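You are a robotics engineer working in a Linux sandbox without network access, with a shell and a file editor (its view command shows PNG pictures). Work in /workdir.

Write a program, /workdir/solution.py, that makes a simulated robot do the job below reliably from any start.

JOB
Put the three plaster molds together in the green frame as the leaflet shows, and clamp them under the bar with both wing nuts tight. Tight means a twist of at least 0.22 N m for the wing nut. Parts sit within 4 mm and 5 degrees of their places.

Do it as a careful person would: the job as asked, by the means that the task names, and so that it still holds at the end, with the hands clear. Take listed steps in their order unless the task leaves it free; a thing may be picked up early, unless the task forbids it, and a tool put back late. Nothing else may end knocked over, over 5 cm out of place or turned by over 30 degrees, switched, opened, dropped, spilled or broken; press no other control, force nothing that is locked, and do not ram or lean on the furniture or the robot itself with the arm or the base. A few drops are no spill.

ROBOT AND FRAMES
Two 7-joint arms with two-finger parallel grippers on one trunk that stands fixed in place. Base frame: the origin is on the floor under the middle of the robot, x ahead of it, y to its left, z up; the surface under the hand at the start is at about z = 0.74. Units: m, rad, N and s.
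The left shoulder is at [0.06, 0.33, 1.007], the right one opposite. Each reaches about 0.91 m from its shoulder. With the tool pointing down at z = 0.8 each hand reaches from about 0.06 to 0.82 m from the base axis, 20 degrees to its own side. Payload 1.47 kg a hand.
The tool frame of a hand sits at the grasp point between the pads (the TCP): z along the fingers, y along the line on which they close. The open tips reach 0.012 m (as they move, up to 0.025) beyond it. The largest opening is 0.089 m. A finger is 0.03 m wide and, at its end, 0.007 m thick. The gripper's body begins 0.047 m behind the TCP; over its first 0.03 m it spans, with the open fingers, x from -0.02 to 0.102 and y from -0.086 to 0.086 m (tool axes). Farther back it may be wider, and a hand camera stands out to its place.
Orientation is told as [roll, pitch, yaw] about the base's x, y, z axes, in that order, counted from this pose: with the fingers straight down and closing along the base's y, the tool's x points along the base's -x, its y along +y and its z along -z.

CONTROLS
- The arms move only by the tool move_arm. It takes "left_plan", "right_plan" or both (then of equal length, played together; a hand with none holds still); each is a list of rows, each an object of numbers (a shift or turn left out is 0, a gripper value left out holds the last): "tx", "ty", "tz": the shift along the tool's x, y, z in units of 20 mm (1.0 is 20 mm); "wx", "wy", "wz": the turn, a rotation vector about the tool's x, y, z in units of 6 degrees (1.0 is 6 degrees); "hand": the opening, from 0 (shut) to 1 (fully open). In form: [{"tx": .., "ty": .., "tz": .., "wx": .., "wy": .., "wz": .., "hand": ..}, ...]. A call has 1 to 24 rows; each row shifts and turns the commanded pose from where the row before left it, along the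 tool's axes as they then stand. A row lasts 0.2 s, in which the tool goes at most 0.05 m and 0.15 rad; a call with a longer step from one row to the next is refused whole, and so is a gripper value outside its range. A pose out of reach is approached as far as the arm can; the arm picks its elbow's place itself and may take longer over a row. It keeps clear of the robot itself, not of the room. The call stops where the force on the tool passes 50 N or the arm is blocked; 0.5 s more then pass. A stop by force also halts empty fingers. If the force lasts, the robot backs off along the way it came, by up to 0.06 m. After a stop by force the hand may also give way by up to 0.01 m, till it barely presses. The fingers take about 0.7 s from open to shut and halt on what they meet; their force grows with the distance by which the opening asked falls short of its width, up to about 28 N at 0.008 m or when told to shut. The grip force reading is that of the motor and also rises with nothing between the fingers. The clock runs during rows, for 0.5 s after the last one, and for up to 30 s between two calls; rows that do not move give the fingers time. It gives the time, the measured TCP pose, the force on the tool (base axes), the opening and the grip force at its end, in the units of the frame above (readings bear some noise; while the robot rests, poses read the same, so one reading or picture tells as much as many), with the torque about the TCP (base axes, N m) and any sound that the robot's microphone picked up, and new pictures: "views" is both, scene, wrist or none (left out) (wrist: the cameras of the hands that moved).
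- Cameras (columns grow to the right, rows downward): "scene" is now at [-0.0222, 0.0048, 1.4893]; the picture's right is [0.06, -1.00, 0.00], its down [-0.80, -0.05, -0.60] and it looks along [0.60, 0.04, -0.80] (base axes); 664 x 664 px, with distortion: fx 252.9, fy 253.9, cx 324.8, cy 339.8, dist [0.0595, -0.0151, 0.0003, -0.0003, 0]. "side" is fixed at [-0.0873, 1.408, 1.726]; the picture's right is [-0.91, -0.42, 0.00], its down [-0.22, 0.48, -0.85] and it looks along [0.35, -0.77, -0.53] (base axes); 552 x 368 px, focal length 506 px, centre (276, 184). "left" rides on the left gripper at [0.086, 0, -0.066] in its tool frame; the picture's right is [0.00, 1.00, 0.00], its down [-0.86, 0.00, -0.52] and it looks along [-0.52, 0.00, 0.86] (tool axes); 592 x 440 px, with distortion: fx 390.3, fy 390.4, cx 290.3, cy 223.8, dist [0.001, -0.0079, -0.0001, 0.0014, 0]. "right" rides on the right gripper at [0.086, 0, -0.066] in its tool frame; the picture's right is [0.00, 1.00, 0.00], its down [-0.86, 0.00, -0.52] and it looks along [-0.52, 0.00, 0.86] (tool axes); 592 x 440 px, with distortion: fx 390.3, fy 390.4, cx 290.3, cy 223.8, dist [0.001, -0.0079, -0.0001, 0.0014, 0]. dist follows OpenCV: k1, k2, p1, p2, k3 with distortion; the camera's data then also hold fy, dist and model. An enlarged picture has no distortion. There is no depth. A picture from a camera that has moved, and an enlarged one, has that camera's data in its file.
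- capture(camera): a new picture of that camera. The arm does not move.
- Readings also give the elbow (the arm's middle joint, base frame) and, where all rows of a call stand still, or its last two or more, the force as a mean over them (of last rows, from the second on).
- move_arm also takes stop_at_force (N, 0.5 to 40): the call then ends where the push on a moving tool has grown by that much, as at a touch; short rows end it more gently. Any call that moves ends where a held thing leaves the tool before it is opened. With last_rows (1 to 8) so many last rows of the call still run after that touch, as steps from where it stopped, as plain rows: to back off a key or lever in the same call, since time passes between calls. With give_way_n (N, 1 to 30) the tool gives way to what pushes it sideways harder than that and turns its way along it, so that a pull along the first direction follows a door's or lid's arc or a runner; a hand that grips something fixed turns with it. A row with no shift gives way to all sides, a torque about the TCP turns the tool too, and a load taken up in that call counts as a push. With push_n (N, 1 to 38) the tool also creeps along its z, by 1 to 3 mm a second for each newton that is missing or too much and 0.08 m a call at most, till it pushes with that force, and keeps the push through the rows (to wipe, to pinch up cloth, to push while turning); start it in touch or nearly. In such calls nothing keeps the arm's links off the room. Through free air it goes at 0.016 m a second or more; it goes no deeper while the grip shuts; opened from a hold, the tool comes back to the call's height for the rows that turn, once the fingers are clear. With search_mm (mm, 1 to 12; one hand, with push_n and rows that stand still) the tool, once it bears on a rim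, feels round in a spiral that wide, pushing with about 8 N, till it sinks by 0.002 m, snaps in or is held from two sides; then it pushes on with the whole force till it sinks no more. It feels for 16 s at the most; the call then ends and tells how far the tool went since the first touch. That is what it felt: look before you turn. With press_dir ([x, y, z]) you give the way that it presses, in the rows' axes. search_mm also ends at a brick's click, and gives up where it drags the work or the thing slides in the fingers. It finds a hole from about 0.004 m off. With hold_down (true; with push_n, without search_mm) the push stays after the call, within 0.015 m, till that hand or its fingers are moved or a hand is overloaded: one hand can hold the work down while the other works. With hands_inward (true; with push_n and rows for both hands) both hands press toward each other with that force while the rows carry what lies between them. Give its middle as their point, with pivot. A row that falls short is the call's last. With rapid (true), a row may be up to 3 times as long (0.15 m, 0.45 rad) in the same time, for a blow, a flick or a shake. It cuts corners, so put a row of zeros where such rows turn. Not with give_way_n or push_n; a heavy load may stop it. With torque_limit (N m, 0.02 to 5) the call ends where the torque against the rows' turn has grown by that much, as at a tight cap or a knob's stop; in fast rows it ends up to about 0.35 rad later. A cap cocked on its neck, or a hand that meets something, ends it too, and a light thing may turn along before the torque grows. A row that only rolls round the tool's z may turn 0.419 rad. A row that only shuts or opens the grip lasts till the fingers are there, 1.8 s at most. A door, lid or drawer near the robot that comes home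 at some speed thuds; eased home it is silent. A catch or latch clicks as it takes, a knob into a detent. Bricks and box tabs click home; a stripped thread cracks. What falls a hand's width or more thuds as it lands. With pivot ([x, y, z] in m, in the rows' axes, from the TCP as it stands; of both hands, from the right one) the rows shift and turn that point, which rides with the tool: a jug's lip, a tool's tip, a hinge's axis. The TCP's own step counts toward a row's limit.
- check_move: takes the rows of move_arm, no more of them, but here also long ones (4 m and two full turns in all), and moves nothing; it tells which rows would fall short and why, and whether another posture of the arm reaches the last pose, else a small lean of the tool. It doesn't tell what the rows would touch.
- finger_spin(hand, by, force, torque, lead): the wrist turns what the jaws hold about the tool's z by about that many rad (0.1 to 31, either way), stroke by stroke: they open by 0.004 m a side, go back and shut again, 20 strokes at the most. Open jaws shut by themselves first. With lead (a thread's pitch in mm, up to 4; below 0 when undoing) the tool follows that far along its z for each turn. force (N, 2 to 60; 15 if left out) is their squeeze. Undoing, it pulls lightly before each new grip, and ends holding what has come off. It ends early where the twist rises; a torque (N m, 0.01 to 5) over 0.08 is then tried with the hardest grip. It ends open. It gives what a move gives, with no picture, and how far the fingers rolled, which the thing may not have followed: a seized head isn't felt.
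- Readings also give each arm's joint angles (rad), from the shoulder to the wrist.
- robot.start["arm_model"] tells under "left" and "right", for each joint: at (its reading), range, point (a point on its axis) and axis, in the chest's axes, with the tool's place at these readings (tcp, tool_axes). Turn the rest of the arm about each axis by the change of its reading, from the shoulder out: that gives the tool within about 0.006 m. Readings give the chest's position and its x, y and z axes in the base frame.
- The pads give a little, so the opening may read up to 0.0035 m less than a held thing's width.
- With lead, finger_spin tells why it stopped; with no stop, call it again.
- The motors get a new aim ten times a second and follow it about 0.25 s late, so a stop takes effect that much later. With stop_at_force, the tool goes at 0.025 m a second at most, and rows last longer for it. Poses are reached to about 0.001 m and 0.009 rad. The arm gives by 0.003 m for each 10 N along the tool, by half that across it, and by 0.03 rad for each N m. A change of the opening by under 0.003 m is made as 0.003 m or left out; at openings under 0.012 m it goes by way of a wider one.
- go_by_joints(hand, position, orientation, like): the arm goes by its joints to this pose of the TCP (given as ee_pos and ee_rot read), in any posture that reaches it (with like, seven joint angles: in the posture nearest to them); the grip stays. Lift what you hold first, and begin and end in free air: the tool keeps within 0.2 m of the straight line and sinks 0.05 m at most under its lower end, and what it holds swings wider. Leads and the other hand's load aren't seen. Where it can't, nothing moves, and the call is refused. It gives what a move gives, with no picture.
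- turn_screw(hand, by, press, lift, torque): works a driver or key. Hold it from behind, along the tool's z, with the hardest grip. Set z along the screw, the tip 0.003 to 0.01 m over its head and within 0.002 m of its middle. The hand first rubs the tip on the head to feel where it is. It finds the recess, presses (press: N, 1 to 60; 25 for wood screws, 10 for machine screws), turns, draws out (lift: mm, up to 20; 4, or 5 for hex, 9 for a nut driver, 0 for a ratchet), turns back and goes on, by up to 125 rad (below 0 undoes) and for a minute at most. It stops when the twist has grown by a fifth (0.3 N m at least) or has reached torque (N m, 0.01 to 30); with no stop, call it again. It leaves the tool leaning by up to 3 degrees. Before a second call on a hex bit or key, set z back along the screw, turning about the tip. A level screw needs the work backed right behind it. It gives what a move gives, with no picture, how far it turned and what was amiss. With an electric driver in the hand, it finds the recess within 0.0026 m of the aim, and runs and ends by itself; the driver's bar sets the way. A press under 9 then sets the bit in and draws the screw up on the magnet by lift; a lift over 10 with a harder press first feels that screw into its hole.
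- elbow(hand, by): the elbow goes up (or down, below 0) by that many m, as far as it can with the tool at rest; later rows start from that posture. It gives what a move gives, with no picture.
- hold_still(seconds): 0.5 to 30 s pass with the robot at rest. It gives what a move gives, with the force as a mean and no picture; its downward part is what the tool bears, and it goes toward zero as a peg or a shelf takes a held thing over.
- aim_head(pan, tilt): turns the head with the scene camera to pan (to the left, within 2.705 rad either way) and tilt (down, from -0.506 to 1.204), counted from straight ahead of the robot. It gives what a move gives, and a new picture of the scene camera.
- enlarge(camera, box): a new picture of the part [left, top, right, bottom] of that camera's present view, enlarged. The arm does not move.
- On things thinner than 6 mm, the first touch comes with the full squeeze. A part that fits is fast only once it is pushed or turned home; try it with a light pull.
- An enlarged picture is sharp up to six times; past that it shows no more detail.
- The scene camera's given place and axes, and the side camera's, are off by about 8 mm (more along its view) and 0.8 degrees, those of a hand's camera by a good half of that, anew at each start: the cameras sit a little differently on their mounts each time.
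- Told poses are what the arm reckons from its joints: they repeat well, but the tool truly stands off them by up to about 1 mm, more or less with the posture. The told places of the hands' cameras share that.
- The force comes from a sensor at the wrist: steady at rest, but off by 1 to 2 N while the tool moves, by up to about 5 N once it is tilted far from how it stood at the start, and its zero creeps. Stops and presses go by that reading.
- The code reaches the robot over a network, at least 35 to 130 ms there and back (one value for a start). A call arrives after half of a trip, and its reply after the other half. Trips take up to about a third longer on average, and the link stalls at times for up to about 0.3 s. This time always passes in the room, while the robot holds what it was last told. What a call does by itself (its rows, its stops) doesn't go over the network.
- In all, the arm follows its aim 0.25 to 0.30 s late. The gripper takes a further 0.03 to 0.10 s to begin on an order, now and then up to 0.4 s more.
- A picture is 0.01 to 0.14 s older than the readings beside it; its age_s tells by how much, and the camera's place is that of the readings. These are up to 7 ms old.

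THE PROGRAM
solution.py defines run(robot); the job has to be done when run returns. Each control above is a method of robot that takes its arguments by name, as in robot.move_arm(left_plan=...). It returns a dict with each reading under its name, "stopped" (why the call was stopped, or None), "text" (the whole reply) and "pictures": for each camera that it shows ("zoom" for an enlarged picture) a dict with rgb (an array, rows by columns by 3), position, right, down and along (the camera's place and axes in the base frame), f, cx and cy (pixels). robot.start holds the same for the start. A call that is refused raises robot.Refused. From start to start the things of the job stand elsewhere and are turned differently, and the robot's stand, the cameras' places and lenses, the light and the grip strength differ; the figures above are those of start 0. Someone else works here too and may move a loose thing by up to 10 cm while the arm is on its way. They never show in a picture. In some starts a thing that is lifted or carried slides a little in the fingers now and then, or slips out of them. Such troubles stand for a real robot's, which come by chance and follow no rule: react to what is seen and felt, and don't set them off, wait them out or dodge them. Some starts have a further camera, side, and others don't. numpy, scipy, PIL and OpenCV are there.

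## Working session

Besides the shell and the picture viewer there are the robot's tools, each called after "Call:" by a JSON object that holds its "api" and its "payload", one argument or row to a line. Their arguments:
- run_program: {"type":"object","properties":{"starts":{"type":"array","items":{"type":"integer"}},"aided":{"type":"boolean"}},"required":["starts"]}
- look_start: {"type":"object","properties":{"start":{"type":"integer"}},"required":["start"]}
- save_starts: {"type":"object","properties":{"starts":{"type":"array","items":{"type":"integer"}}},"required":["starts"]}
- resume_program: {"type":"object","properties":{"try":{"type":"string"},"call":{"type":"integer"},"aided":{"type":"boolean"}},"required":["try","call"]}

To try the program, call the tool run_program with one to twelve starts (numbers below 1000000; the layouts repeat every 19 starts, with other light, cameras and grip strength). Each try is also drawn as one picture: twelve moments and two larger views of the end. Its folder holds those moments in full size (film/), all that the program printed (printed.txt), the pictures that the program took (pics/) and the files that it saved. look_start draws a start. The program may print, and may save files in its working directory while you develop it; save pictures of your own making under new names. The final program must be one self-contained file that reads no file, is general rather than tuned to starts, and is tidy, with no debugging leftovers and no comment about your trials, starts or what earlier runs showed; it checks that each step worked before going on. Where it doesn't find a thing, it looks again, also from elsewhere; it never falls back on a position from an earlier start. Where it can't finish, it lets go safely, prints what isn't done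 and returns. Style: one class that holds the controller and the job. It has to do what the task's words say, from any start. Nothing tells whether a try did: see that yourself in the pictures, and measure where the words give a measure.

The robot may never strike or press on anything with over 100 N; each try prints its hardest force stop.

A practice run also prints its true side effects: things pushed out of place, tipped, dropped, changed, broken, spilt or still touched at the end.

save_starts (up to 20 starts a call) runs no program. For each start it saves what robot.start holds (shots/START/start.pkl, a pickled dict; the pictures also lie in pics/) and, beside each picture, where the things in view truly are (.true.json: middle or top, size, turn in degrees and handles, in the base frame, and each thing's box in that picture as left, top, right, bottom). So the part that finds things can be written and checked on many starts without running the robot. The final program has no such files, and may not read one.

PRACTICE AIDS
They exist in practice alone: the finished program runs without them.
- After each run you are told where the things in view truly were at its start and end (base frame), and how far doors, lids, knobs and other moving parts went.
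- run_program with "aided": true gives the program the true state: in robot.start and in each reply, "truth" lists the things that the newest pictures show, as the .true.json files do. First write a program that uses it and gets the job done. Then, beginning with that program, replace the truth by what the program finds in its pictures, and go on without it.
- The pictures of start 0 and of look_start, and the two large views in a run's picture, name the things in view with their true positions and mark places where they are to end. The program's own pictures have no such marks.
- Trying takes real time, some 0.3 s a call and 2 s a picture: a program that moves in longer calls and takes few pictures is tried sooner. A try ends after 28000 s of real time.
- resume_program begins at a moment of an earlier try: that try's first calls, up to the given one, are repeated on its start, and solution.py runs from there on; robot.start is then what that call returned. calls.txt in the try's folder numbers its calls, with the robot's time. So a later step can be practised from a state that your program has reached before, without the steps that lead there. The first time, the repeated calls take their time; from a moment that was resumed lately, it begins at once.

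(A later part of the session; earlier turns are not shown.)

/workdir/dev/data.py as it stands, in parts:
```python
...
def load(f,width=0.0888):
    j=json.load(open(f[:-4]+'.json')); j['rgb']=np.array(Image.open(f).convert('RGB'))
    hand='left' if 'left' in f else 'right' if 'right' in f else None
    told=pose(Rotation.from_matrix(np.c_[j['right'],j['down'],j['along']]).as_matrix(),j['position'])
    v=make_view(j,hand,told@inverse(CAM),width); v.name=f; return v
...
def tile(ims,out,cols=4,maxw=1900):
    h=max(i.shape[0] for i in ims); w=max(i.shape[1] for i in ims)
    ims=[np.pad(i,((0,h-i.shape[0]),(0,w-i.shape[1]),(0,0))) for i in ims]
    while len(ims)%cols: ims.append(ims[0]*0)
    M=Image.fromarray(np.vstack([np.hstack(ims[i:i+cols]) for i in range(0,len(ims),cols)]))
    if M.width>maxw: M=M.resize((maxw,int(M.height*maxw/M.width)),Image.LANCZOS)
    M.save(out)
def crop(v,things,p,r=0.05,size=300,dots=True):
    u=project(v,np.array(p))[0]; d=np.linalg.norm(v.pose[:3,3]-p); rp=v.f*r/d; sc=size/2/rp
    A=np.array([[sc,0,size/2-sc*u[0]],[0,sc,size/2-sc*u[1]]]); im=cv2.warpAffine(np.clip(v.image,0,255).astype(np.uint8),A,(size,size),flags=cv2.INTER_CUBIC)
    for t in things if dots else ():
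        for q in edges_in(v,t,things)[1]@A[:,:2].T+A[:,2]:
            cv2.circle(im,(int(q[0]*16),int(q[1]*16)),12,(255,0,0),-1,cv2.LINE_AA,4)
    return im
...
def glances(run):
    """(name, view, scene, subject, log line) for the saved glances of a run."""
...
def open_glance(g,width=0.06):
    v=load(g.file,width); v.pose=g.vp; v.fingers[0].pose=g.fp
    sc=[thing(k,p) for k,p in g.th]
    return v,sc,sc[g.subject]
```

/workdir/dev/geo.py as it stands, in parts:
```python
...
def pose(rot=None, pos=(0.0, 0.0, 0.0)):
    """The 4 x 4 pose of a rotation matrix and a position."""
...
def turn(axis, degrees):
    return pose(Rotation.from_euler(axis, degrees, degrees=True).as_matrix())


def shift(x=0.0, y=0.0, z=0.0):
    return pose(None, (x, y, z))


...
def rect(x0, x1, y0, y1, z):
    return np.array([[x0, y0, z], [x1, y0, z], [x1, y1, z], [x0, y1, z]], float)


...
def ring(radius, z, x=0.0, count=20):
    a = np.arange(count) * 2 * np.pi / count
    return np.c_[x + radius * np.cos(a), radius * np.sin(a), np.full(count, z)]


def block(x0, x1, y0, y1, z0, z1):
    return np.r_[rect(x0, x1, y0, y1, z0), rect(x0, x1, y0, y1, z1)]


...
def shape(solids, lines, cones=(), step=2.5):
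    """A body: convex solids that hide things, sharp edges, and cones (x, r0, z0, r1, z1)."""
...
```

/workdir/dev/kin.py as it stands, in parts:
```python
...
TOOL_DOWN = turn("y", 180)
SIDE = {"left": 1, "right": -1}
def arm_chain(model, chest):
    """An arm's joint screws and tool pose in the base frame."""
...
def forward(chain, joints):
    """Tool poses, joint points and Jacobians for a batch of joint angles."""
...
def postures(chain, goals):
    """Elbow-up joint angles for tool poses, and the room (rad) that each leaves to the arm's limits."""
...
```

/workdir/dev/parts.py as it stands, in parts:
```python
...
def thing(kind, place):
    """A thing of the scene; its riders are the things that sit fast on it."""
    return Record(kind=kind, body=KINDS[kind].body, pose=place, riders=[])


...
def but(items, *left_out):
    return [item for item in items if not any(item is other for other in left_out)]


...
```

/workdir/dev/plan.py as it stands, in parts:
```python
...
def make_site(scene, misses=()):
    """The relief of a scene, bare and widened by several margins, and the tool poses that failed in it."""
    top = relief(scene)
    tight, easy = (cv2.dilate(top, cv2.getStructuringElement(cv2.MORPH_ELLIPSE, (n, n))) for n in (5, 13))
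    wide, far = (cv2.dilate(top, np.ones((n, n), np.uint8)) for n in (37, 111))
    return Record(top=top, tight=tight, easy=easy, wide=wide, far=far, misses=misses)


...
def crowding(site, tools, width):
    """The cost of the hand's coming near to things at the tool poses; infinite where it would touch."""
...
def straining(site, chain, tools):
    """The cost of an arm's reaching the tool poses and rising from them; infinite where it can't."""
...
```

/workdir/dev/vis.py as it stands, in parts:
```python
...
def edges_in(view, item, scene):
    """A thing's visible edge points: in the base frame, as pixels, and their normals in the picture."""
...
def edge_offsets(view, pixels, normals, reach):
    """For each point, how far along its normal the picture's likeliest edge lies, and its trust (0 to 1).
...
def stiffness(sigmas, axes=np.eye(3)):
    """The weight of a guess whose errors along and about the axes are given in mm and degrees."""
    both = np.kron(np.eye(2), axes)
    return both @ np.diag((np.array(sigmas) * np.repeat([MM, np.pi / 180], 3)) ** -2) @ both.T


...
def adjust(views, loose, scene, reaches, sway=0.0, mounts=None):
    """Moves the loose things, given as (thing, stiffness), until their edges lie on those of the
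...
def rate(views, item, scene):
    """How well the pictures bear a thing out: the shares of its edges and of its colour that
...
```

View /tmp/m2.png

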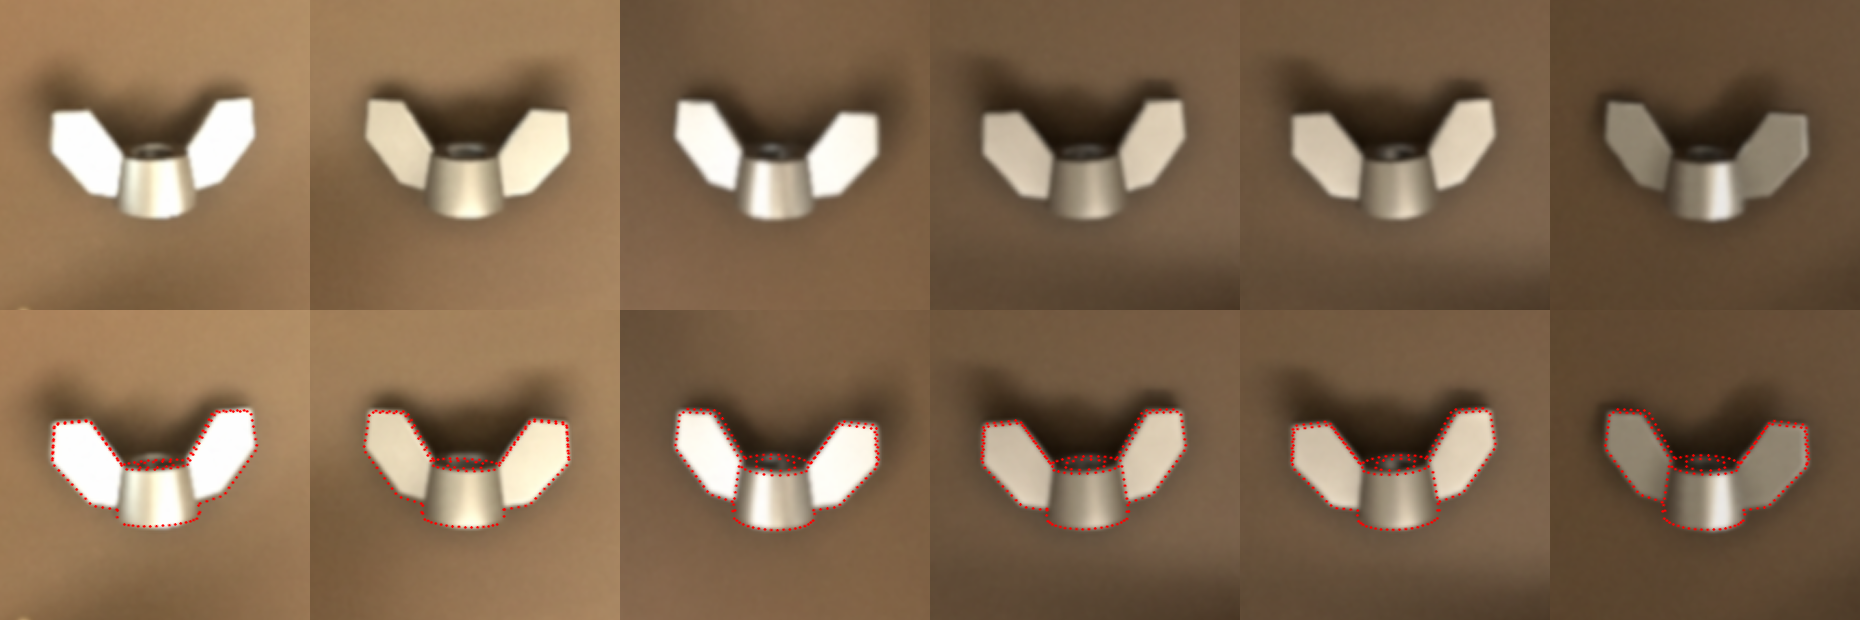

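```bash
cd /workdir/dev && cat > /tmp/k.py <<'E'
from data import *
from plan import *
st=pickle.load(open('/workdir/shots/2/start.pkl','rb'))
chest = pose(np.array(st["chest axes"]).T, st["chest position"])
chains={h:arm_chain(st['arm_model'][h],chest) for h in SIDE}
L=[l for l in open('/workdir/runs/015_start2/log.txt') if l.startswith('STATE')][0]
mounts,sc=eval(L[6:]); scene=[thing(k,np.array(p)) for k,p in sc]
if __name__=='__main__':
  site=make_site([t for t in scene if t.kind!='nut'])
  ch=chains['left']
  for spot in ((0.42,0.33),(0.30,0.3),(0.5,0.36)):
    for lean in (60,45,-30):
      print('spot',spot,'lean',lean)
      for yaw in range(0,360,30):
        tool=shift(*spot,0.768)@turn('z',yaw)@turn('y',-lean)@turn('z',180)@TOOL_DOWN@shift(z=-0.022)
        j,room=postures(ch,tool[None])
        pts=forward(ch,j)[1][0]
        print('  yaw',yaw,'z',tool[:3,2].round(1),np.degrees(j[0]).round(),'room %.2f'%room[0],'crowd',crowding(site,tool[None],0.046).round(1),'strain',straining(site,ch,tool[None]).round(1),'wrist',pts[4].round(2))
E
./py /tmp/k.py
```

```text
spot (0.42, 0.33) lean 60
  yaw 0 z [ 0.9  0.  -0.5] [  -0.   53.   -0.  170.   -0. -103.   -0.] room -1.95 crowd [0.] strain [inf] wrist [0.15 0.33 0.84]
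  yaw 30 z [ 0.8  0.4 -0.5] [  13.    5.   12.  167. -120.   56.  171.] room -0.18 crowd [0.] strain [inf] wrist [0.24 0.24 0.97]
  yaw 60 z [ 0.4  0.7 -0.5] [ 35.  15.  -2. 150. -78.  61. 163.] room -0.04 crowd [1.5] strain [inf] wrist [0.3  0.17 0.97]
  yaw 90 z [ 0.   0.9 -0.5] [ 35.  27.  -4. 130. -50.  72. 158.] room 0.05 crowd [inf] strain [1.8] wrist [0.39 0.13 0.96]
  yaw 120 z [-0.4  0.8 -0.5] [ 25.  38.  -3. 109. -30.  87. 160.] room 0.02 crowd [inf] strain [1.9] wrist [0.5  0.15 0.96]
  yaw 150 z [-0.8  0.4 -0.5] [ 13.  46.  -1.  92. -15. 100. 167.] room -0.12 crowd [0.] strain [inf] wrist [0.58 0.22 0.97]
  yaw 180 z [-0.9  0.  -0.5] [  0.  50.  -0.  85.   0. 105. 180.] room -0.34 crowd [0.] strain [inf] wrist [0.61 0.33 0.97]
  yaw 210 z [-0.8 -0.4 -0.5] [ -13.   46.    1.   92.   15.  100. -167.] room -0.12 crowd [0.] strain [inf] wrist [0.58 0.44 0.97]
  yaw 240 z [-0.4 -0.7 -0.5] [ -25.   38.    3.  109.   30.   87. -160.] room 0.02 crowd [0.] strain [1.9] wrist [0.5  0.51 0.96]
  yaw 270 z [-0.  -0.9 -0.5] [ -35.   27.    4.  130.   50.   72. -158.] room 0.05 crowd [0.] strain [1.8] wrist [0.39 0.53 0.96]
  yaw 300 z [ 0.4 -0.7 -0.5] [ -35.   15.    2.  150.   78.   61. -163.] room -0.04 crowd [0.] strain [inf] wrist [0.3  0.49 0.97]
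  yaw 330 z [ 0.7 -0.4 -0.5] [ -13.    5.  -12.  167.  120.   56. -171.] room -0.18 crowd [0.] strain [inf] wrist [0.24 0.42 0.97]
spot (0.42, 0.33) lean 45
  yaw 0 z [ 0.7  0.  -0.7] [ -0.  25.  -0. 177.  -0. -67.  -0.] room -1.31 crowd [0.] strain [inf] wrist [0.18 0.33 0.9 ]
  yaw 30 z [ 0.6  0.4 -0.7] [  -4.   -3.   15.  163. -120.   31.  156.] room 0.09 crowd [0.] strain [1.6] wrist [0.28 0.29 1.01]
  yaw 60 z [ 0.4  0.6 -0.7] [ 23.   5.  -1. 153. -76.  46. 150.] room 0.19 crowd [0.] strain [1.] wrist [0.31 0.22 1.  ]
  yaw 90 z [ 0.   0.7 -0.7] [ 28.  16.  -4. 138. -47.  59. 151.] room 0.17 crowd [inf] strain [1.1] wrist [0.38 0.19 1.  ]
  yaw 120 z [-0.4  0.6 -0.7] [ 21.  25.  -3. 121. -28.  72. 157.] room 0.07 crowd [inf] strain [1.6] wrist [0.46 0.19 1.01]
  yaw 150 z [-0.6  0.4 -0.7] [ 11.  32.  -1. 108. -14.  83. 167.] room -0.11 crowd [0.] strain [inf] wrist [0.53 0.25 1.01]
  yaw 180 z [-0.7  0.  -0.7] [  0.  35.  -0. 103.   0.  87. 180.] room -0.34 crowd [0.] strain [inf] wrist [0.56 0.33 1.01]
  yaw 210 z [-0.6 -0.4 -0.7] [ -11.   32.    1.  108.   14.   83. -167.] room -0.11 crowd [0.] strain [inf] wrist [0.53 0.41 1.01]
  yaw 240 z [-0.4 -0.6 -0.7] [ -21.   25.    3.  121.   28.   72. -157.] room 0.07 crowd [0.] strain [1.6] wrist [0.46 0.47 1.01]
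  yaw 270 z [-0.  -0.7 -0.7] [ -28.   16.    4.  138.   47.   59. -151.] room 0.17 crowd [0.] strain [1.1] wrist [0.38 0.47 1.  ]
  yaw 300 z [ 0.4 -0.6 -0.7] [ -23.    5.    1.  153.   76.   46. -150.] room 0.19 crowd [0.] strain [1.] wrist [0.31 0.44 1.  ]
  yaw 330 z [ 0.6 -0.4 -0.7] [   4.   -3.  -15.  163.  120.   31. -156.] room 0.09 crowd [0.] strain [1.6] wrist [0.28 0.37 1.01]
spot (0.42, 0.33) lean -30
  yaw 0 z [-0.5  0.  -0.9] [ -0.  22.  -0. 120.   0.  68.  -0.] room 0.96 crowd [0.] strain [0.] wrist [0.49 0.33 1.04]
  yaw 30 z [-0.4 -0.2 -0.9] [ -8.  20.   1. 124.  12.  65.  15.] room 0.90 crowd [0.] strain [0.] wrist [0.47 0.38 1.04]
  yaw 60 z [-0.3 -0.4 -0.9] [-16.  14.   3. 132.  25.  57.  29.] room 0.75 crowd [0.] strain [0.] wrist [0.43 0.41 1.03]
  yaw 90 z [-0.  -0.5 -0.9] [-19.   7.   3. 144.  42.  46.  41.] room 0.55 crowd [0.] strain [0.] wrist [0.37 0.41 1.03]
  yaw 120 z [ 0.2 -0.4 -0.9] [-10.  -0.  -1. 155.  64.  32.  51.] room 0.35 crowd [0.] strain [0.3] wrist [0.32 0.38 1.02]
  yaw 150 z [ 0.4 -0.2 -0.9] [ 23.  -4. -21. 159. 100.  13.  54.] room 0.07 crowd [0.] strain [1.6] wrist [0.31 0.32 1.02]
  yaw 180 z [ 0.5 -0.  -0.9] [ -0.   1.  -0. 175.  -0. -26. 180.] room -0.60 crowd [0.] strain [inf] wrist [0.22 0.33 0.96]
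  yaw 210 z [ 0.4  0.3 -0.9] [ -23.   -4.   21.  159. -100.   13.  -54.] room 0.07 crowd [0.] strain [1.6] wrist [0.31 0.34 1.02]
  yaw 240 z [ 0.3  0.4 -0.9] [ 10.  -0.   1. 155. -64.  32. -51.] room 0.35 crowd [0.] strain [0.3] wrist [0.32 0.28 1.02]
  yaw 270 z [ 0.   0.5 -0.9] [ 19.   7.  -3. 144. -42.  46. -41.] room 0.55 crowd [inf] strain [0.] wrist [0.37 0.25 1.03]
  yaw 300 z [-0.3  0.4 -0.9] [ 16.  14.  -3. 132. -25.  57. -29.] room 0.75 crowd [inf] strain [0.] wrist [0.43 0.25 1.03]
  yaw 330 z [-0.4  0.3 -0.9] [  8.  20.  -1. 124. -12.  65. -15.] room 0.90 crowd [0.] strain [0.] wrist [0.47 0.28 1.04]
spot (0.3, 0.3) lean 60
  yaw 0 z [ 0.9  0.  -0.5] [  51.  -53.   56. -152.  -62.   22.  152.] room -3.09 crowd [0.] strain [inf] wrist [0.1  0.34 0.96]
  yaw 30 z [ 0.8  0.4 -0.5] [ 52.  -4.   9. 179. -86.  60. 175.] room -0.24 crowd [0.] strain [inf] wrist [0.13 0.21 0.97]
  yaw 60 z [ 0.4  0.7 -0.5] [ 56.   8.  -0. 161. -59.  65. 170.] room -0.15 crowd [0.] strain [inf] wrist [0.19 0.14 0.97]
  yaw 90 z [ 0.   0.9 -0.5] [ 48.  18.  -2. 145. -39.  73. 167.] room -0.10 crowd [0.] strain [inf] wrist [0.28 0.1  0.97]
  yaw 120 z [-0.4  0.8 -0.5] [ 34.  26.  -2. 130. -23.  81. 168.] room -0.13 crowd [inf] strain [inf] wrist [0.38 0.12 0.97]
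  yaw 150 z [-0.8  0.4 -0.5] [ 19.  31.  -1. 121. -10.  88. 174.] room -0.23 crowd [inf] strain [inf] wrist [0.46 0.2  0.97]
  yaw 180 z [-0.9  0.  -0.5] [   3.   32.    0.  119.    3.   89. -178.] room -0.30 crowd [0.] strain [inf] wrist [0.49 0.3  0.97]
  yaw 210 z [-0.8 -0.4 -0.5] [ -12.   29.    1.  124.   16.   85. -171.] room -0.18 crowd [0.] strain [inf] wrist [0.46 0.41 0.97]
  yaw 240 z [-0.4 -0.7 -0.5] [ -27.   22.    2.  137.   30.   77. -167.] room -0.11 crowd [0.] strain [inf] wrist [0.38 0.48 0.97]
  yaw 270 z [-0.  -0.9 -0.5] [ -39.   13.    2.  152.   48.   69. -168.] room -0.12 crowd [0.] strain [inf] wrist [0.28 0.5  0.97]
  yaw 300 z [ 0.4 -0.7 -0.5] [ -42.    3.   -4.  170.   71.   62. -172.] room -0.20 crowd [0.] strain [inf] wrist [0.19 0.46 0.97]
  yaw 330 z [ 0.7 -0.4 -0.5] [ -20.  -12.  -25. -173.  103.   54. -177.] room -3.46 crowd [0.] strain [inf] wrist [0.13 0.39 0.97]
spot (0.3, 0.3) lean 45
  yaw 0 z [ 0.7  0.  -0.7] [  33.  -64.   46. -145.   -9.   -2.   75.] room -2.99 crowd [0.] strain [inf] wrist [0.1  0.37 0.94]
  yaw 30 z [ 0.6  0.4 -0.7] [  27.  -26.   10. -176.  -89.   36.  149.] room -3.52 crowd [0.] strain [inf] wrist [0.16 0.26 1.  ]
  yaw 60 z [ 0.4  0.6 -0.7] [ 42.  -8.   2. 169. -60.  52. 156.] room 0.08 crowd [0.] strain [1.6] wrist [0.2  0.19 1.01]
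  yaw 90 z [ 0.   0.7 -0.7] [ 40.   4.  -2. 154. -39.  61. 160.] room 0.01 crowd [0.] strain [1.9] wrist [0.27 0.16 1.01]
  yaw 120 z [-0.4  0.6 -0.7] [ 30.  12.  -2. 142. -23.  68. 165.] room -0.08 crowd [0.] strain [inf] wrist [0.35 0.17 1.01]
  yaw 150 z [-0.6  0.4 -0.7] [ 18.  17.  -1. 134. -10.  74. 173.] room -0.22 crowd [inf] strain [inf] wrist [0.41 0.22 1.01]
  yaw 180 z [-0.7  0.  -0.7] [   4.   18.    0.  132.    3.   75. -178.] room -0.30 crowd [0.] strain [inf] wrist [0.44 0.3  1.01]
  yaw 210 z [-0.6 -0.4 -0.7] [ -10.   15.    1.  137.   16.   72. -169.] room -0.15 crowd [0.] strain [inf] wrist [0.41 0.38 1.01]
  yaw 240 z [-0.4 -0.6 -0.7] [ -21.    8.    2.  147.   30.   65. -162.] room -0.03 crowd [0.] strain [inf] wrist [0.35 0.43 1.01]
  yaw 270 z [-0.  -0.7 -0.7] [ -28.   -1.    0.  161.   49.   57. -158.] room 0.04 crowd [0.] strain [1.8] wrist [0.27 0.44 1.01]
  yaw 300 z [ 0.4 -0.6 -0.7] [ -24.  -16.   -5.  176.   72.   46. -153.] room -0.02 crowd [0.] strain [inf] wrist [0.2  0.41 1.01]
  yaw 330 z [ 0.6 -0.4 -0.7] [ -11.  -78.  -11. -152.   52.   26.  -90.] room -3.10 crowd [0.] strain [inf] wrist [0.1  0.33 0.96]
spot (0.3, 0.3) lean -30
  yaw 0 z [-0.5  0.  -0.9] [  5.   4.   0. 146.   3.  60.   3.] room 0.51 crowd [0.] strain [0.] wrist [0.37 0.3  1.04]
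  yaw 30 z [-0.4 -0.2 -0.9] [ -5.   1.   1. 150.  15.  58.  15.] room 0.45 crowd [0.] strain [0.] wrist [0.35 0.35 1.04]
  yaw 60 z [-0.3 -0.4 -0.9] [-12.  -5.   1. 157.  28.  52.  26.] room 0.31 crowd [0.] strain [0.4] wrist [0.31 0.38 1.03]
  yaw 90 z [-0.  -0.5 -0.9] [-14. -14.  -1. 168.  44.  44.  38.] room 0.13 crowd [0.] strain [1.4] wrist [0.25 0.38 1.03]
  yaw 120 z [ 0.2 -0.4 -0.9] [ -5. -27.  -5. 180.  61.  30.  56.] room -0.08 crowd [0.] strain [inf] wrist [0.2  0.35 1.02]
  yaw 150 z [ 0.4 -0.2 -0.9] [  31.  -40.  -28. -166.   47.   -7.  107.] room -3.35 crowd [0.] strain [inf] wrist [0.13 0.31 0.99]
  yaw 180 z [ 0.5 -0.  -0.9] [ -10.  -26.   23. -162.   -9.  -23. -158.] room -3.28 crowd [0.] strain [inf] wrist [0.1  0.33 0.97]
  yaw 210 z [ 0.4  0.3 -0.9] [   3.  -34.   11. -174.  -69.   15.  -71.] room -3.49 crowd [0.] strain [inf] wrist [0.17 0.31 1.01]
  yaw 240 z [ 0.3  0.4 -0.9] [ 25. -20.   3. 174. -52.  38. -46.] room 0.02 crowd [0.] strain [1.9] wrist [0.21 0.25 1.03]
  yaw 270 z [ 0.   0.5 -0.9] [ 28.  -9.   0. 163. -36.  48. -32.] room 0.22 crowd [0.] strain [0.9] wrist [0.26 0.22 1.03]
  yaw 300 z [-0.3  0.4 -0.9] [ 24.  -2.  -1. 153. -22.  55. -20.] room 0.38 crowd [0.] strain [0.1] wrist [0.31 0.22 1.04]
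  yaw 330 z [-0.4  0.3 -0.9] [ 15.   3.  -1. 148.  -9.  59.  -9.] room 0.48 crowd [1.5] strain [0.] wrist [0.35 0.26 1.04]
spot (0.5, 0.36) lean 60
  yaw 0 z [ 0.9  0.  -0.5] [ 13.  47. -20. 160.  -8. -86.  13.] room -1.65 crowd [0.] strain [inf] wrist [0.23 0.38 0.84]
  yaw 30 z [ 0.8  0.4 -0.5] [   3.   12.    8.  154. -132.   52.  167.] room -0.12 crowd [0.] strain [inf] wrist [0.32 0.28 0.97]
  yaw 60 z [ 0.4  0.7 -0.5] [ 27.  21.  -5. 140. -86.  57. 158.] room 0.05 crowd [inf] strain [1.7] wrist [0.38 0.2  0.96]
  yaw 90 z [ 0.   0.9 -0.5] [ 28.  33.  -6. 118. -54.  72. 151.] room 0.17 crowd [inf] strain [inf] wrist [0.46 0.16 0.96]
  yaw 120 z [-0.4  0.8 -0.5] [ 20.  47.  -3.  92. -34.  91. 152.] room 0.15 crowd [0.] strain [1.3] wrist [0.57 0.17 0.96]
  yaw 150 z [-0.8  0.4 -0.5] [ 10.  61.  -3.  65. -18. 111. 160.] room 0.01 crowd [0.2] strain [2.] wrist [0.66 0.24 0.96]
  yaw 180 z [-0.9  0.  -0.5] [ -2.  71.  -1.  45.  -2. 123. 177.] room -0.29 crowd [0.] strain [inf] wrist [0.69 0.36 0.97]
  yaw 210 z [-0.8 -0.4 -0.5] [ -15.   65.    2.   58.   14.  115. -164.] room -0.05 crowd [0.] strain [inf] wrist [0.66 0.48 0.97]
  yaw 240 z [-0.4 -0.7 -0.5] [ -25.   51.    3.   85.   30.   97. -154.] room 0.12 crowd [0.] strain [1.4] wrist [0.57 0.55 0.96]
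  yaw 270 z [-0.  -0.9 -0.5] [ -34.   37.    5.  111.   48.   77. -151.] room 0.18 crowd [0.] strain [1.1] wrist [0.46 0.56 0.96]
  yaw 300 z [ 0.4 -0.7 -0.5] [ -37.   24.    6.  135.   76.   60. -155.] room 0.10 crowd [0.] strain [1.5] wrist [0.37 0.52 0.96]
  yaw 330 z [ 0.7 -0.4 -0.5] [ -21.   14.   -3.  151.  119.   53. -165.] room -0.08 crowd [0.] strain [inf] wrist [0.32 0.44 0.97]
spot (0.5, 0.36) lean 45
  yaw 0 z [ 0.7  0.  -0.7] [ 17.  27. -27. 163. -17. -54.  13.] room -1.10 crowd [0.] strain [inf] wrist [0.26 0.38 0.91]
  yaw 30 z [ 0.6  0.4 -0.7] [  -4.    8.    6.  149. -125.   28.  152.] room 0.15 crowd [0.] strain [1.3] wrist [0.36 0.32 1.01]
  yaw 60 z [ 0.4  0.6 -0.7] [ 19.  14.  -6. 141. -80.  42. 144.] room 0.30 crowd [inf] strain [0.5] wrist [0.39 0.26 1.  ]
  yaw 90 z [ 0.   0.7 -0.7] [ 22.  24.  -6. 125. -49.  58. 143.] room 0.30 crowd [inf] strain [0.5] wrist [0.45 0.21 1.  ]
  yaw 120 z [-0.4  0.6 -0.7] [ 16.  35.  -3. 105. -30.  76. 150.] room 0.19 crowd [0.] strain [1.1] wrist [0.54 0.22 1.  ]
  yaw 150 z [-0.6  0.4 -0.7] [  7.  45.  -1.  87. -16.  91. 162.] room -0.02 crowd [0.] strain [inf] wrist [0.61 0.27 1.01]
  yaw 180 z [-0.7  0.  -0.7] [ -3.  50.  -0.  78.  -2.  98. 178.] room -0.30 crowd [0.] strain [inf] wrist [0.64 0.36 1.01]
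  yaw 210 z [-0.6 -0.4 -0.7] [ -13.   47.    1.   83.   12.   94. -166.] room -0.09 crowd [0.] strain [inf] wrist [0.61 0.45 1.01]
  yaw 240 z [-0.4 -0.6 -0.7] [ -22.   38.    3.   99.   26.   80. -153.] room 0.14 crowd [0.] strain [1.3] wrist [0.54 0.5  1.01]
  yaw 270 z [-0.  -0.7 -0.7] [ -29.   27.    5.  120.   44.   63. -144.] room 0.28 crowd [0.] strain [0.6] wrist [0.46 0.51 1.  ]
  yaw 300 z [ 0.4 -0.6 -0.7] [ -29.   16.    7.  138.   71.   46. -143.] room 0.31 crowd [0.] strain [0.4] wrist [0.39 0.46 1.  ]
  yaw 330 z [ 0.6 -0.4 -0.7] [ -12.    9.   -1.  148.  112.   32. -149.] room 0.21 crowd [0.] strain [1.] wrist [0.36 0.4  1.  ]
spot (0.5, 0.36) lean -30
  yaw 0 z [-0.5  0.  -0.9] [-3. 34. -0. 99. -2. 76. -2.] room 1.18 crowd [0.] strain [0.] wrist [0.57 0.36 1.04]
  yaw 30 z [-0.4 -0.2 -0.9] [-10.  33.   1. 103.  10.  73.  15.] room 1.13 crowd [0.] strain [0.] wrist [0.55 0.41 1.04]
  yaw 60 z [-0.3 -0.4 -0.9] [-17.  27.   2. 113.  22.  64.  31.] room 0.97 crowd [0.] strain [0.] wrist [0.5  0.45 1.03]
  yaw 90 z [-0.  -0.5 -0.9] [-22.  19.   5. 126.  36.  50.  46.] room 0.72 crowd [0.] strain [0.] wrist [0.45 0.45 1.03]
  yaw 120 z [ 0.2 -0.4 -0.9] [-20.  12.   7. 139.  56.  34.  57.] room 0.44 crowd [0.] strain [0.] wrist [0.4  0.41 1.02]
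  yaw 150 z [ 0.4 -0.2 -0.9] [ -9.   8.   5. 145.  86.  16.  63.] room 0.13 crowd [0.] strain [1.4] wrist [0.38 0.35 1.02]
  yaw 180 z [ 0.5 -0.  -0.9] [ -13.   10.    6.  159.   -9.  -20. -179.] room -0.49 crowd [0.] strain [inf] wrist [0.3  0.36 0.96]
  yaw 210 z [ 0.4  0.3 -0.9] [ -2.   8.  -4. 145. -96.  11. -63.] room 0.04 crowd [0.] strain [1.8] wrist [0.38 0.37 1.02]
  yaw 240 z [ 0.3  0.4 -0.9] [ 11.  10.  -7. 141. -63.  29. -59.] room 0.36 crowd [inf] strain [0.2] wrist [0.39 0.31 1.02]
  yaw 270 z [ 0.   0.5 -0.9] [ 14.  17.  -5. 130. -41.  46. -49.] room 0.65 crowd [inf] strain [0.] wrist [0.44 0.27 1.03]
  yaw 300 z [-0.3  0.4 -0.9] [ 11.  25.  -3. 116. -25.  61. -35.] room 0.91 crowd [0.] strain [0.] wrist [0.5  0.27 1.03]
  yaw 330 z [-0.4  0.3 -0.9] [  4.  31.  -1. 105. -13.  72. -20.] room 1.10 crowd [0.] strain [0.] wrist [0.55 0.3  1.04]
```

```bash
cd /workdir/dev && cat > /tmp/b4.py <<'E'
from data import *
run=sys.argv[1]; G=glances(run); ims=[]
r=float(sys.argv[2])
for n in sys.argv[3:]:
    v,sc,it=open_glance(G['g%03d'%int(n)])
    v.image=np.clip((v.image-60)*1.35,0,255)
    ims.append(np.vstack([crop(v,sc,it.pose[:3,3],r,620,False),crop(v,[it],it.pose[:3,3],r,620)]))
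tile(ims,'/tmp/m2.png',3)
E
./py /tmp/b4.py /workdir/runs/015_start2 0.045 38 30 32
```

```text
(no output)
```

View /tmp/m2.png

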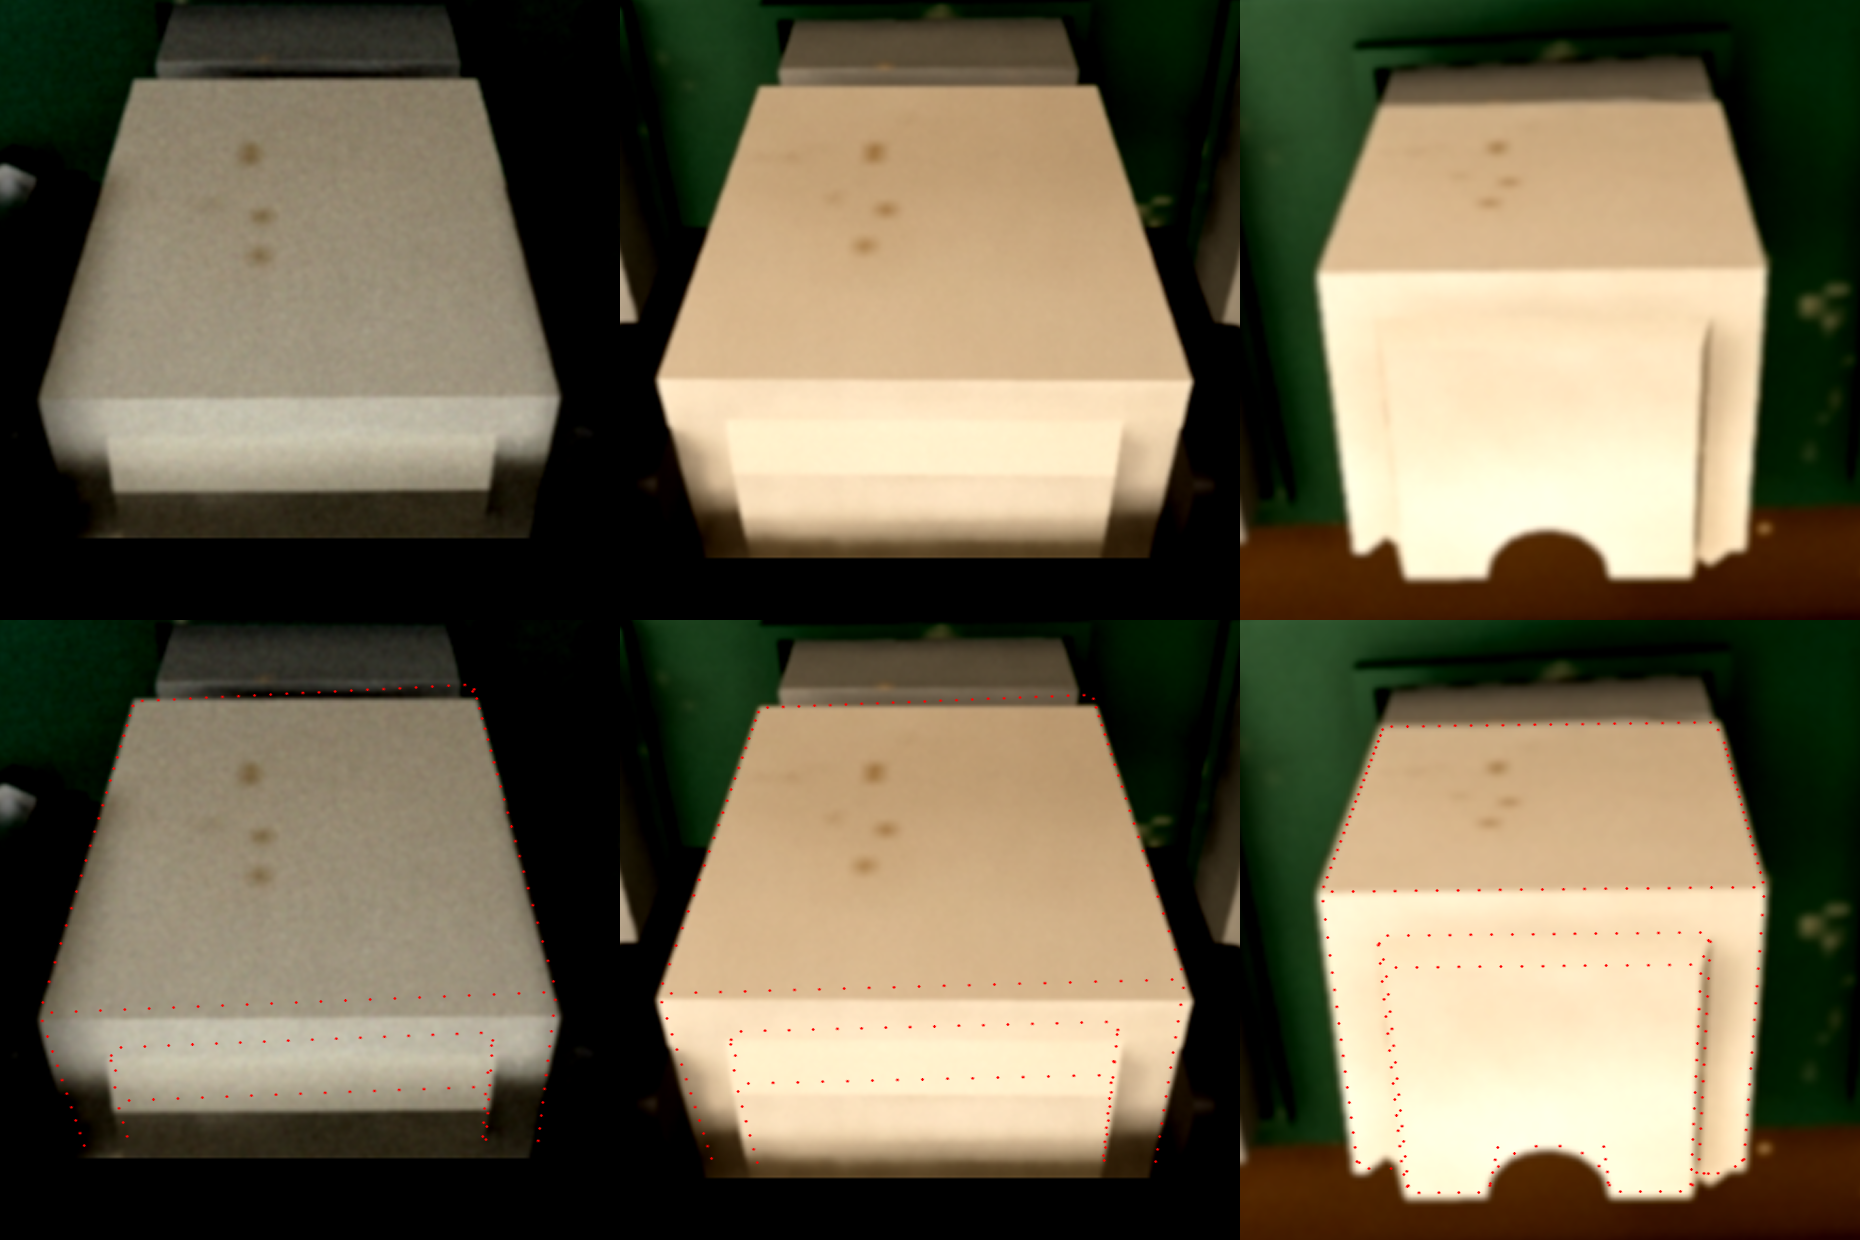

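```bash
cd /workdir/dev && cat > /tmp/z.py <<'E'
from data import *
rows=[]
for run in ('015_start2','015_start3'):
    G=glances('/workdir/runs/'+run)
    for n,g in list(G.items())[:82]:
        if 'held' in g.line: continue
        v,sc,it=open_glance(g,0.066)
        for t in sc:
            if t.kind not in('foot','half','collar','bar') or t.pose[2,2]<0.9999: continue
            if rate([v],t,sc).length<0.35: continue
            f=thing(t.kind,t.pose); adjust([v],[(f,stiffness([5,5,5,.01,.01,3]))],but(sc,t),(8,6,5,4,3,3))
            r=rate([v],f,but(sc,t))
            if r.edges<0.75: continue
            e=t.pose[:3,3]-v.pose[:3,3]
            rows.append((run[-1],v.hand,t.kind,np.linalg.norm(e),-e[2],(f.pose-t.pose)[2,3]*1000))
pickle.dump(rows,open('/tmp/z.pkl','wb'))
for run in '23':
  for hand in ('left','right'):
    for kind in ('foot','half','collar','bar'):
        R=np.array([r[3:] for r in rows if r[:3]==(run,hand,kind)]).reshape(-1,3)
        print(run,hand,kind,[ '%d:%.1f±%.1f(%d)'%(lo*1000,np.median(R[m,2]),R[m,2].std(),m.sum()) for lo,hi in((0,.16),(.16,.19),(.19,.23),(.23,.5)) for m in [(R[:,0]>lo)&(R[:,0]<=hi)] if m.any()])
E
./py /tmp/z.py; grep mounts ../runs/015_start[23]/log.txt
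```

```text
2 left foot ['160:0.8±0.2(5)', '190:0.5±0.3(8)', '230:0.1±0.4(10)']
2 left half ['160:1.3±0.2(11)', '190:1.3±0.2(23)', '230:1.1±0.2(10)']
2 left collar ['190:-0.6±0.0(2)']
2 left bar ['230:0.7±0.3(13)']
2 right foot ['230:0.7±0.5(7)']
2 right half ['160:1.9±0.0(2)', '190:1.7±0.2(8)', '230:1.7±0.1(2)']
2 right collar ['160:0.0±0.1(3)', '190:0.0±0.3(5)']
2 right bar ['160:0.6±0.0(1)', '190:0.8±0.0(1)', '230:1.0±0.3(5)']
3 left foot ['160:0.6±0.0(1)', '190:0.5±0.4(8)', '230:0.1±0.5(4)']
3 left half ['160:1.3±0.3(6)', '190:1.4±0.1(6)', '230:1.2±0.5(7)']
3 left collar ['160:0.4±0.0(1)', '190:0.2±0.0(1)']
3 left bar ['160:1.9±0.0(1)', '190:2.0±0.0(1)', '230:0.9±0.1(8)']
3 right foot ['230:0.0±0.1(4)']
3 right half ['160:1.6±0.2(6)', '190:1.5±0.2(9)', '230:1.2±0.0(1)']
3 right collar ['160:-0.1±0.3(4)', '190:-0.1±0.2(2)']
3 right bar ['230:0.8±0.1(8)']
../runs/015_start2/log.txt:mounts {'left': array([ 1.9, -1. , -3.5,  0.9,  1.8,  3.7]), 'right': array([  1.2,  -1.2,   0. ,  -0.4, -10.5,   0.6])}
../runs/015_start3/log.txt:mounts {'left': array([ 4.3,  2.2, -1.1,  3.2, -2.6,  0.2]), 'right': array([-2.1, -0. ,  6.6,  5.4, -1.4,  4.2])}
```

```bash
cd /workdir && python3 - <<'E'
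import json,glob,collections
C=collections.defaultdict(collections.Counter)
for f in glob.glob('shots/*/pics/000_*.true.json'):
    for t in json.load(open(f))['things']:
        if t.get('tilt',0)<1 or t.get('tilt')==90: C[t['name']][(t['centre'][2],tuple(t['size']),t.get('tilt'))]+=1
for k,v in C.items(): print(k,v.most_common(4))
print(json.load(open('shots/3/pics/000_scene.true.json'))['things'][3])
E
cat dev/dimfit.py | head -60
```

```text
mold half [((0.785, (0.052, 0.044, 0.066), 0), 424), ((0.773, (0.052, 0.044, 0.066), 0), 20), ((0.766, (0.052, 0.044, 0.066), 90), 4), ((0.761, (0.052, 0.044, 0.066), 90), 4)]
mold foot [((0.763, (0.052, 0.084, 0.022), 0), 160)]
mold collar [((0.764, (0.052, 0.084, 0.024), 0), 108), ((0.752, (0.052, 0.084, 0.024), 0), 16)]
clamp bar [((0.761, (0.336, 0.044, 0.018), 0), 76)]
mold frame [((0.821, (0.336, 0.112, 0.139), 0), 44)]
mold board [((0.746, (0.78, 0.33, 0.012), 0), 32)]
wing nut [((0.763, (0.046, 0.019, 0.023), 0), 8), ((0.751, (0.046, 0.019, 0.023), 0), 8)]
{'name': 'mold collar', 'centre': [0.398, -0.433, 0.758], 'size': [0.052, 0.084, 0.024], 'yaw': 129.0, 'tilt': 8, 'foot_top_z': [0.74, 0.776], 'box': [445, 303, 483, 336]}
from meas import *
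import models, geo
def pts_all(body,eye):
    h=geo.hidden; geo.hidden=lambda b,p,e: np.zeros(len(p),bool)
    P,T=seen_edges(body,eye); geo.hidden=h; return P,T
def dimfit(views,items,free,D,Rs=(14,10,8,6,4,4,3,3,3),vs=(0.0005,0.001),ms=(0.005,0.01),verbose=True,mount=None):
    """items: list of [name,T,prior sigma(6)]"""
    D=dict(D); mount=np.eye(4) if mount is None else mount; vc=[np.eye(4) for v in views]; T0=[i[1].copy() for i in items]
    ni,nv=len(items),len(views); n=6*(1+ni+nv)+len(free)
    for R in Rs:
        B={i[0]:getattr(models,i[0])(D) for i in items}
        B2=[{k:getattr(models,k)({**D,f:D[f]+1e-3}) for k in B} for f in free]
        H=np.zeros((n,n)); g=np.zeros(n); allr=[]
        for vi,v in enumerate(views):
            cam=v.told@mount@vc[vi]
            for ii,(name,T,_) in enumerate(items):
                M=inverse(cam)@T; eye=inverse(M)[:3,3]; P,Tn=pts_all(B[name],eye)
                k=~hidden(B[name],P,eye); X=moved(M,P); k&=X[:,2]>0.02; uv=proj(v,X); h,w=v.rgb.shape[:2]
                k&=(uv[:,0]>5)&(uv[:,0]<w-5)&(uv[:,1]>5)&(uv[:,1]<h-5)
                for jj,(n2,T2,_) in enumerate(items):
                    if jj!=ii: k&=~hidden(B[n2],moved(inverse(T2)@T,P),(inverse(T2)@cam)[:3,3])
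                if k.sum()<20: continue
                X=X[k];uv=uv[k];t=unit(proj(v,X+1e-4*Tn[k]@M[:3,:3].T)-uv); nn=np.c_[-t[:,1],t[:,0]]
                pos,st=peaks(v,uv,nn,R); j=np.argmax(np.minimum(st,8)/(1+(pos/(R/3))**2),1); r=pos[np.arange(len(j)),j]
                wt=(abs(r)<R)/(1+(r/(R/4))**2)**2
                G=v.f/X[:,2:]*np.c_[nn,-(nn*X[:,:2]).sum(1)/X[:,2]]; Gi=G@M[:3,:3]
                J=np.zeros((len(r),n)); Jc=-np.c_[G,np.cross(X,G)]
                J[:,:6]=Jc; J[:,6+6*ii:12+6*ii]=np.c_[Gi,np.cross(P[k],Gi)]; J[:,6+6*ni+6*vi:12+6*ni+6*vi]=Jc
                for fi in range(len(free)):
                    P2=pts_all(B2[fi][name],eye)[0]
                    if len(P2)==len(P): J[:,n-len(free)+fi]=((P2-P)[k]*Gi).sum(1)/1e-3
                r=np.where(wt>0,r,0); H+=J.T@(J*wt[:,None])*0.3; g+=J.T@(wt*r)*0.3; allr+=list(r[wt>0])
        def prior(o,x,s):
            w=1/np.array(s)**2; H[range(o,o+len(x)),range(o,o+len(x))]+=w; g[o:o+len(x)]-=w*x
        prior(0,to_twist(mount),np.repeat(ms,3))
        for ii in range(ni): prior(6+6*ii,to_twist(inverse(T0[ii])@items[ii][1]),items[ii][2])
        for vi in range(nv): prior(6+6*ni+6*vi,to_twist(vc[vi]),np.repeat(vs,3))
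        if free: prior(n-len(free),np.zeros(len(free)),[0.5]*len(free))
        x=np.linalg.solve(H,g); mount=mount@from_twist(x[:6])
        for ii in range(ni): items[ii][1]=items[ii][1]@from_twist(x[6+6*ii:12+6*ii])
        for vi in range(nv): vc[vi]=vc[vi]@from_twist(x[6+6*ni+6*vi:12+6*ni+6*vi])
        for fi,f in enumerate(free): D[f]+=x[n-len(free)+fi]
    if verbose:
        np.set_printoptions(suppress=True,precision=2,linewidth=150)
        print('med',np.median(np.abs(allr)),'mount',to_twist(mount)*1000)
        for i in items: print(i[0],i[1][:3,3]*1000,Rotation.from_matrix(i[1][:3,:3]).as_euler('xyz',degrees=True))
        print('views',np.array([to_twist(c)*1000 for c in vc]).std(0))
        print({f:round(float(D[f]),2) for f in free})
    return D,[v.told@mount@c for v,c in zip(views,vc)],mount
def sheet(views,cams,items,D,out,cols=3):
    ims=[cv2.resize(overlay(v,c,[(getattr(models,i[0])(D),i[1]) for i in items]),(592,444)) for v,c in zip(views,cams)]
    while len(ims)%cols: ims.append(ims[0]*0)
    Image.fromarray(np.vstack([np.hstack(ims[i:i+cols]) for i in range(0,len(ims),cols)])).save(out)
```

```bash
cd /workdir/dev && cat > /tmp/hd.py <<'E'
from data import *
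def half(P):
    hb,rx,tx,ry,ty,by,W,top=[P[k] for k in ('hb','rx','tx','ry','ty','by','W','top')]
    cavity = [(10, -33), (14.5, -24), (16, -15), (15.6, -5), (7, 19.6), (8, 33)]
    outline = np.array([[-20, -21], [-W, -21], [-W, by], [W, by], [W, -21], [23.8, -21],[21.5, -23.3], [20, -21]], float)
    ends = [np.c_[outline, np.full(len(outline), z)] for z in (-hb, hb)]
    solids = [block(-W, W, -5, by, -hb, hb)]
    lines = ends + [np.array([ends[0][i], ends[1][i]]) for i in (1, 2, 3, 4, 6)]
    for s, bore in ((-1, cavity[0][0]), (1, cavity[-1][0])):
        root, tip = rect(-rx, rx, -21, ry, hb * s), rect(-tx, tx, -21, ty, top * s)
        mouth = ring(bore, top * s, 0, 16)[:9] - (0, 21, 0)
        lines += [root[[1, 2, 3, 0]], np.r_[mouth[:1], tip[[1, 2, 3, 0]], mouth[::-1]]]
        lines += [np.array(pair) for pair in zip(root, tip)]
        lines.append(np.array([[s * r, -21, z] for r, z in cavity]))
        solids.append(block(16 * s, W * s, -21, 21, -hb, hb))
        solids.append(np.r_[rect(-rx, rx, bore - 21, ry, 27 * s), rect(-tx, tx, bore - 21, ty, top * s)])
        solids += [np.r_[rect(e * bore, e * rx, -21, ry, hb * s), rect(e * bore, e * tx, -21, ty, top * s)] for e in (-1, 1)]
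    return shape(solids, lines)
D=[]
for run in ('015_start2','015_start3','013_start1'):
    for n,g in list(glances('/workdir/runs/'+run).items())[:70]:
        if g.th[g.subject][0]=='half':
            v,sc,it=open_glance(g,0.052 if 'held' in g.line or run[:3]=='013' else 0.066)
            f=thing('half',it.pose); adjust([v],[(f,stiffness([5,5,5,1,1,3]))],but(sc,it),(10,8,6,5,4,3,3))
            if rate([v],f,but(sc,it)).edges>0.8: D.append((v,but(sc,it),f.pose,it.pose,'held' in g.line))
D=D[::2]; print(len(D))
def score(P):
    b=half(P); tot=0;n=0; dz=[]
    for v,sc,p,p0,h in D:
        f=thing('half',p); f.body=b; adjust([v],[(f,stiffness([5,5,5,1,1,3]))],sc,(5,4,4))
        _,px,nr=edges_in(v,f,sc); o,t=edge_offsets(v,px,nr,5)
        tot+=np.exp(-0.5*(o/0.8)**2)[t>0.1].sum(); n+=len(o); dz.append((f.pose-p0)[2,3]*1000)
    return tot/n,np.median(dz)
P=dict(hb=28,rx=20,tx=18.5,ry=15,ty=13.5,by=21,W=26,top=33)
print(score(P))
for it in range(2):
  for k in P:
    ds=(-0.6,-0.3,0,0.3,0.6); r=[score({**P,k:P[k]+d}) for d in ds]
    P[k]+=ds[int(np.argmax([x[0] for x in r]))]; print(k,round(P[k],2),np.round([x[0] for x in r],4).tolist(),round(r[2][1],2),flush=True)
E
timeout 560 ./py /tmp/hd.py
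```

```text
65
(np.float64(0.8489777060015442), np.float64(0.7867247258278587))
hb 28 [0.781, 0.8301, 0.849, 0.821, 0.7659] 0.79
rx 19.4 [0.8585, 0.8426, 0.849, 0.8413, 0.8221] 0.79
tx 18.5 [0.7341, 0.7959, 0.8585, 0.8157, 0.78] 0.83
ry 15 [0.8375, 0.8488, 0.8585, 0.8507, 0.8373] 0.83
ty 13.5 [0.8161, 0.8427, 0.8585, 0.8476, 0.8214] 0.83
by 21 [0.7968, 0.8431, 0.8585, 0.841, 0.8019] 0.83
W 26 [0.6785, 0.8003, 0.8585, 0.8002, 0.6989] 0.83
top 33 [0.772, 0.8221, 0.8585, 0.8442, 0.8001] 0.83
hb 28 [0.7936, 0.8449, 0.8585, 0.8246, 0.7702] 0.83
rx 19.1 [0.8641, 0.8697, 0.8585, 0.8426, 0.849] 0.83
tx 18.5 [0.757, 0.8165, 0.8697, 0.8232, 0.7831] 0.8
ry 15 [0.8503, 0.8604, 0.8697, 0.8637, 0.8514] 0.8
ty 13.5 [0.8279, 0.8548, 0.8697, 0.858, 0.832] 0.8
by 21 [0.8117, 0.8568, 0.8697, 0.8497, 0.8086] 0.8
W 26 [0.6963, 0.8177, 0.8697, 0.8024, 0.6886] 0.8
top 33 [0.7892, 0.8387, 0.8697, 0.8531, 0.8062] 0.8
```

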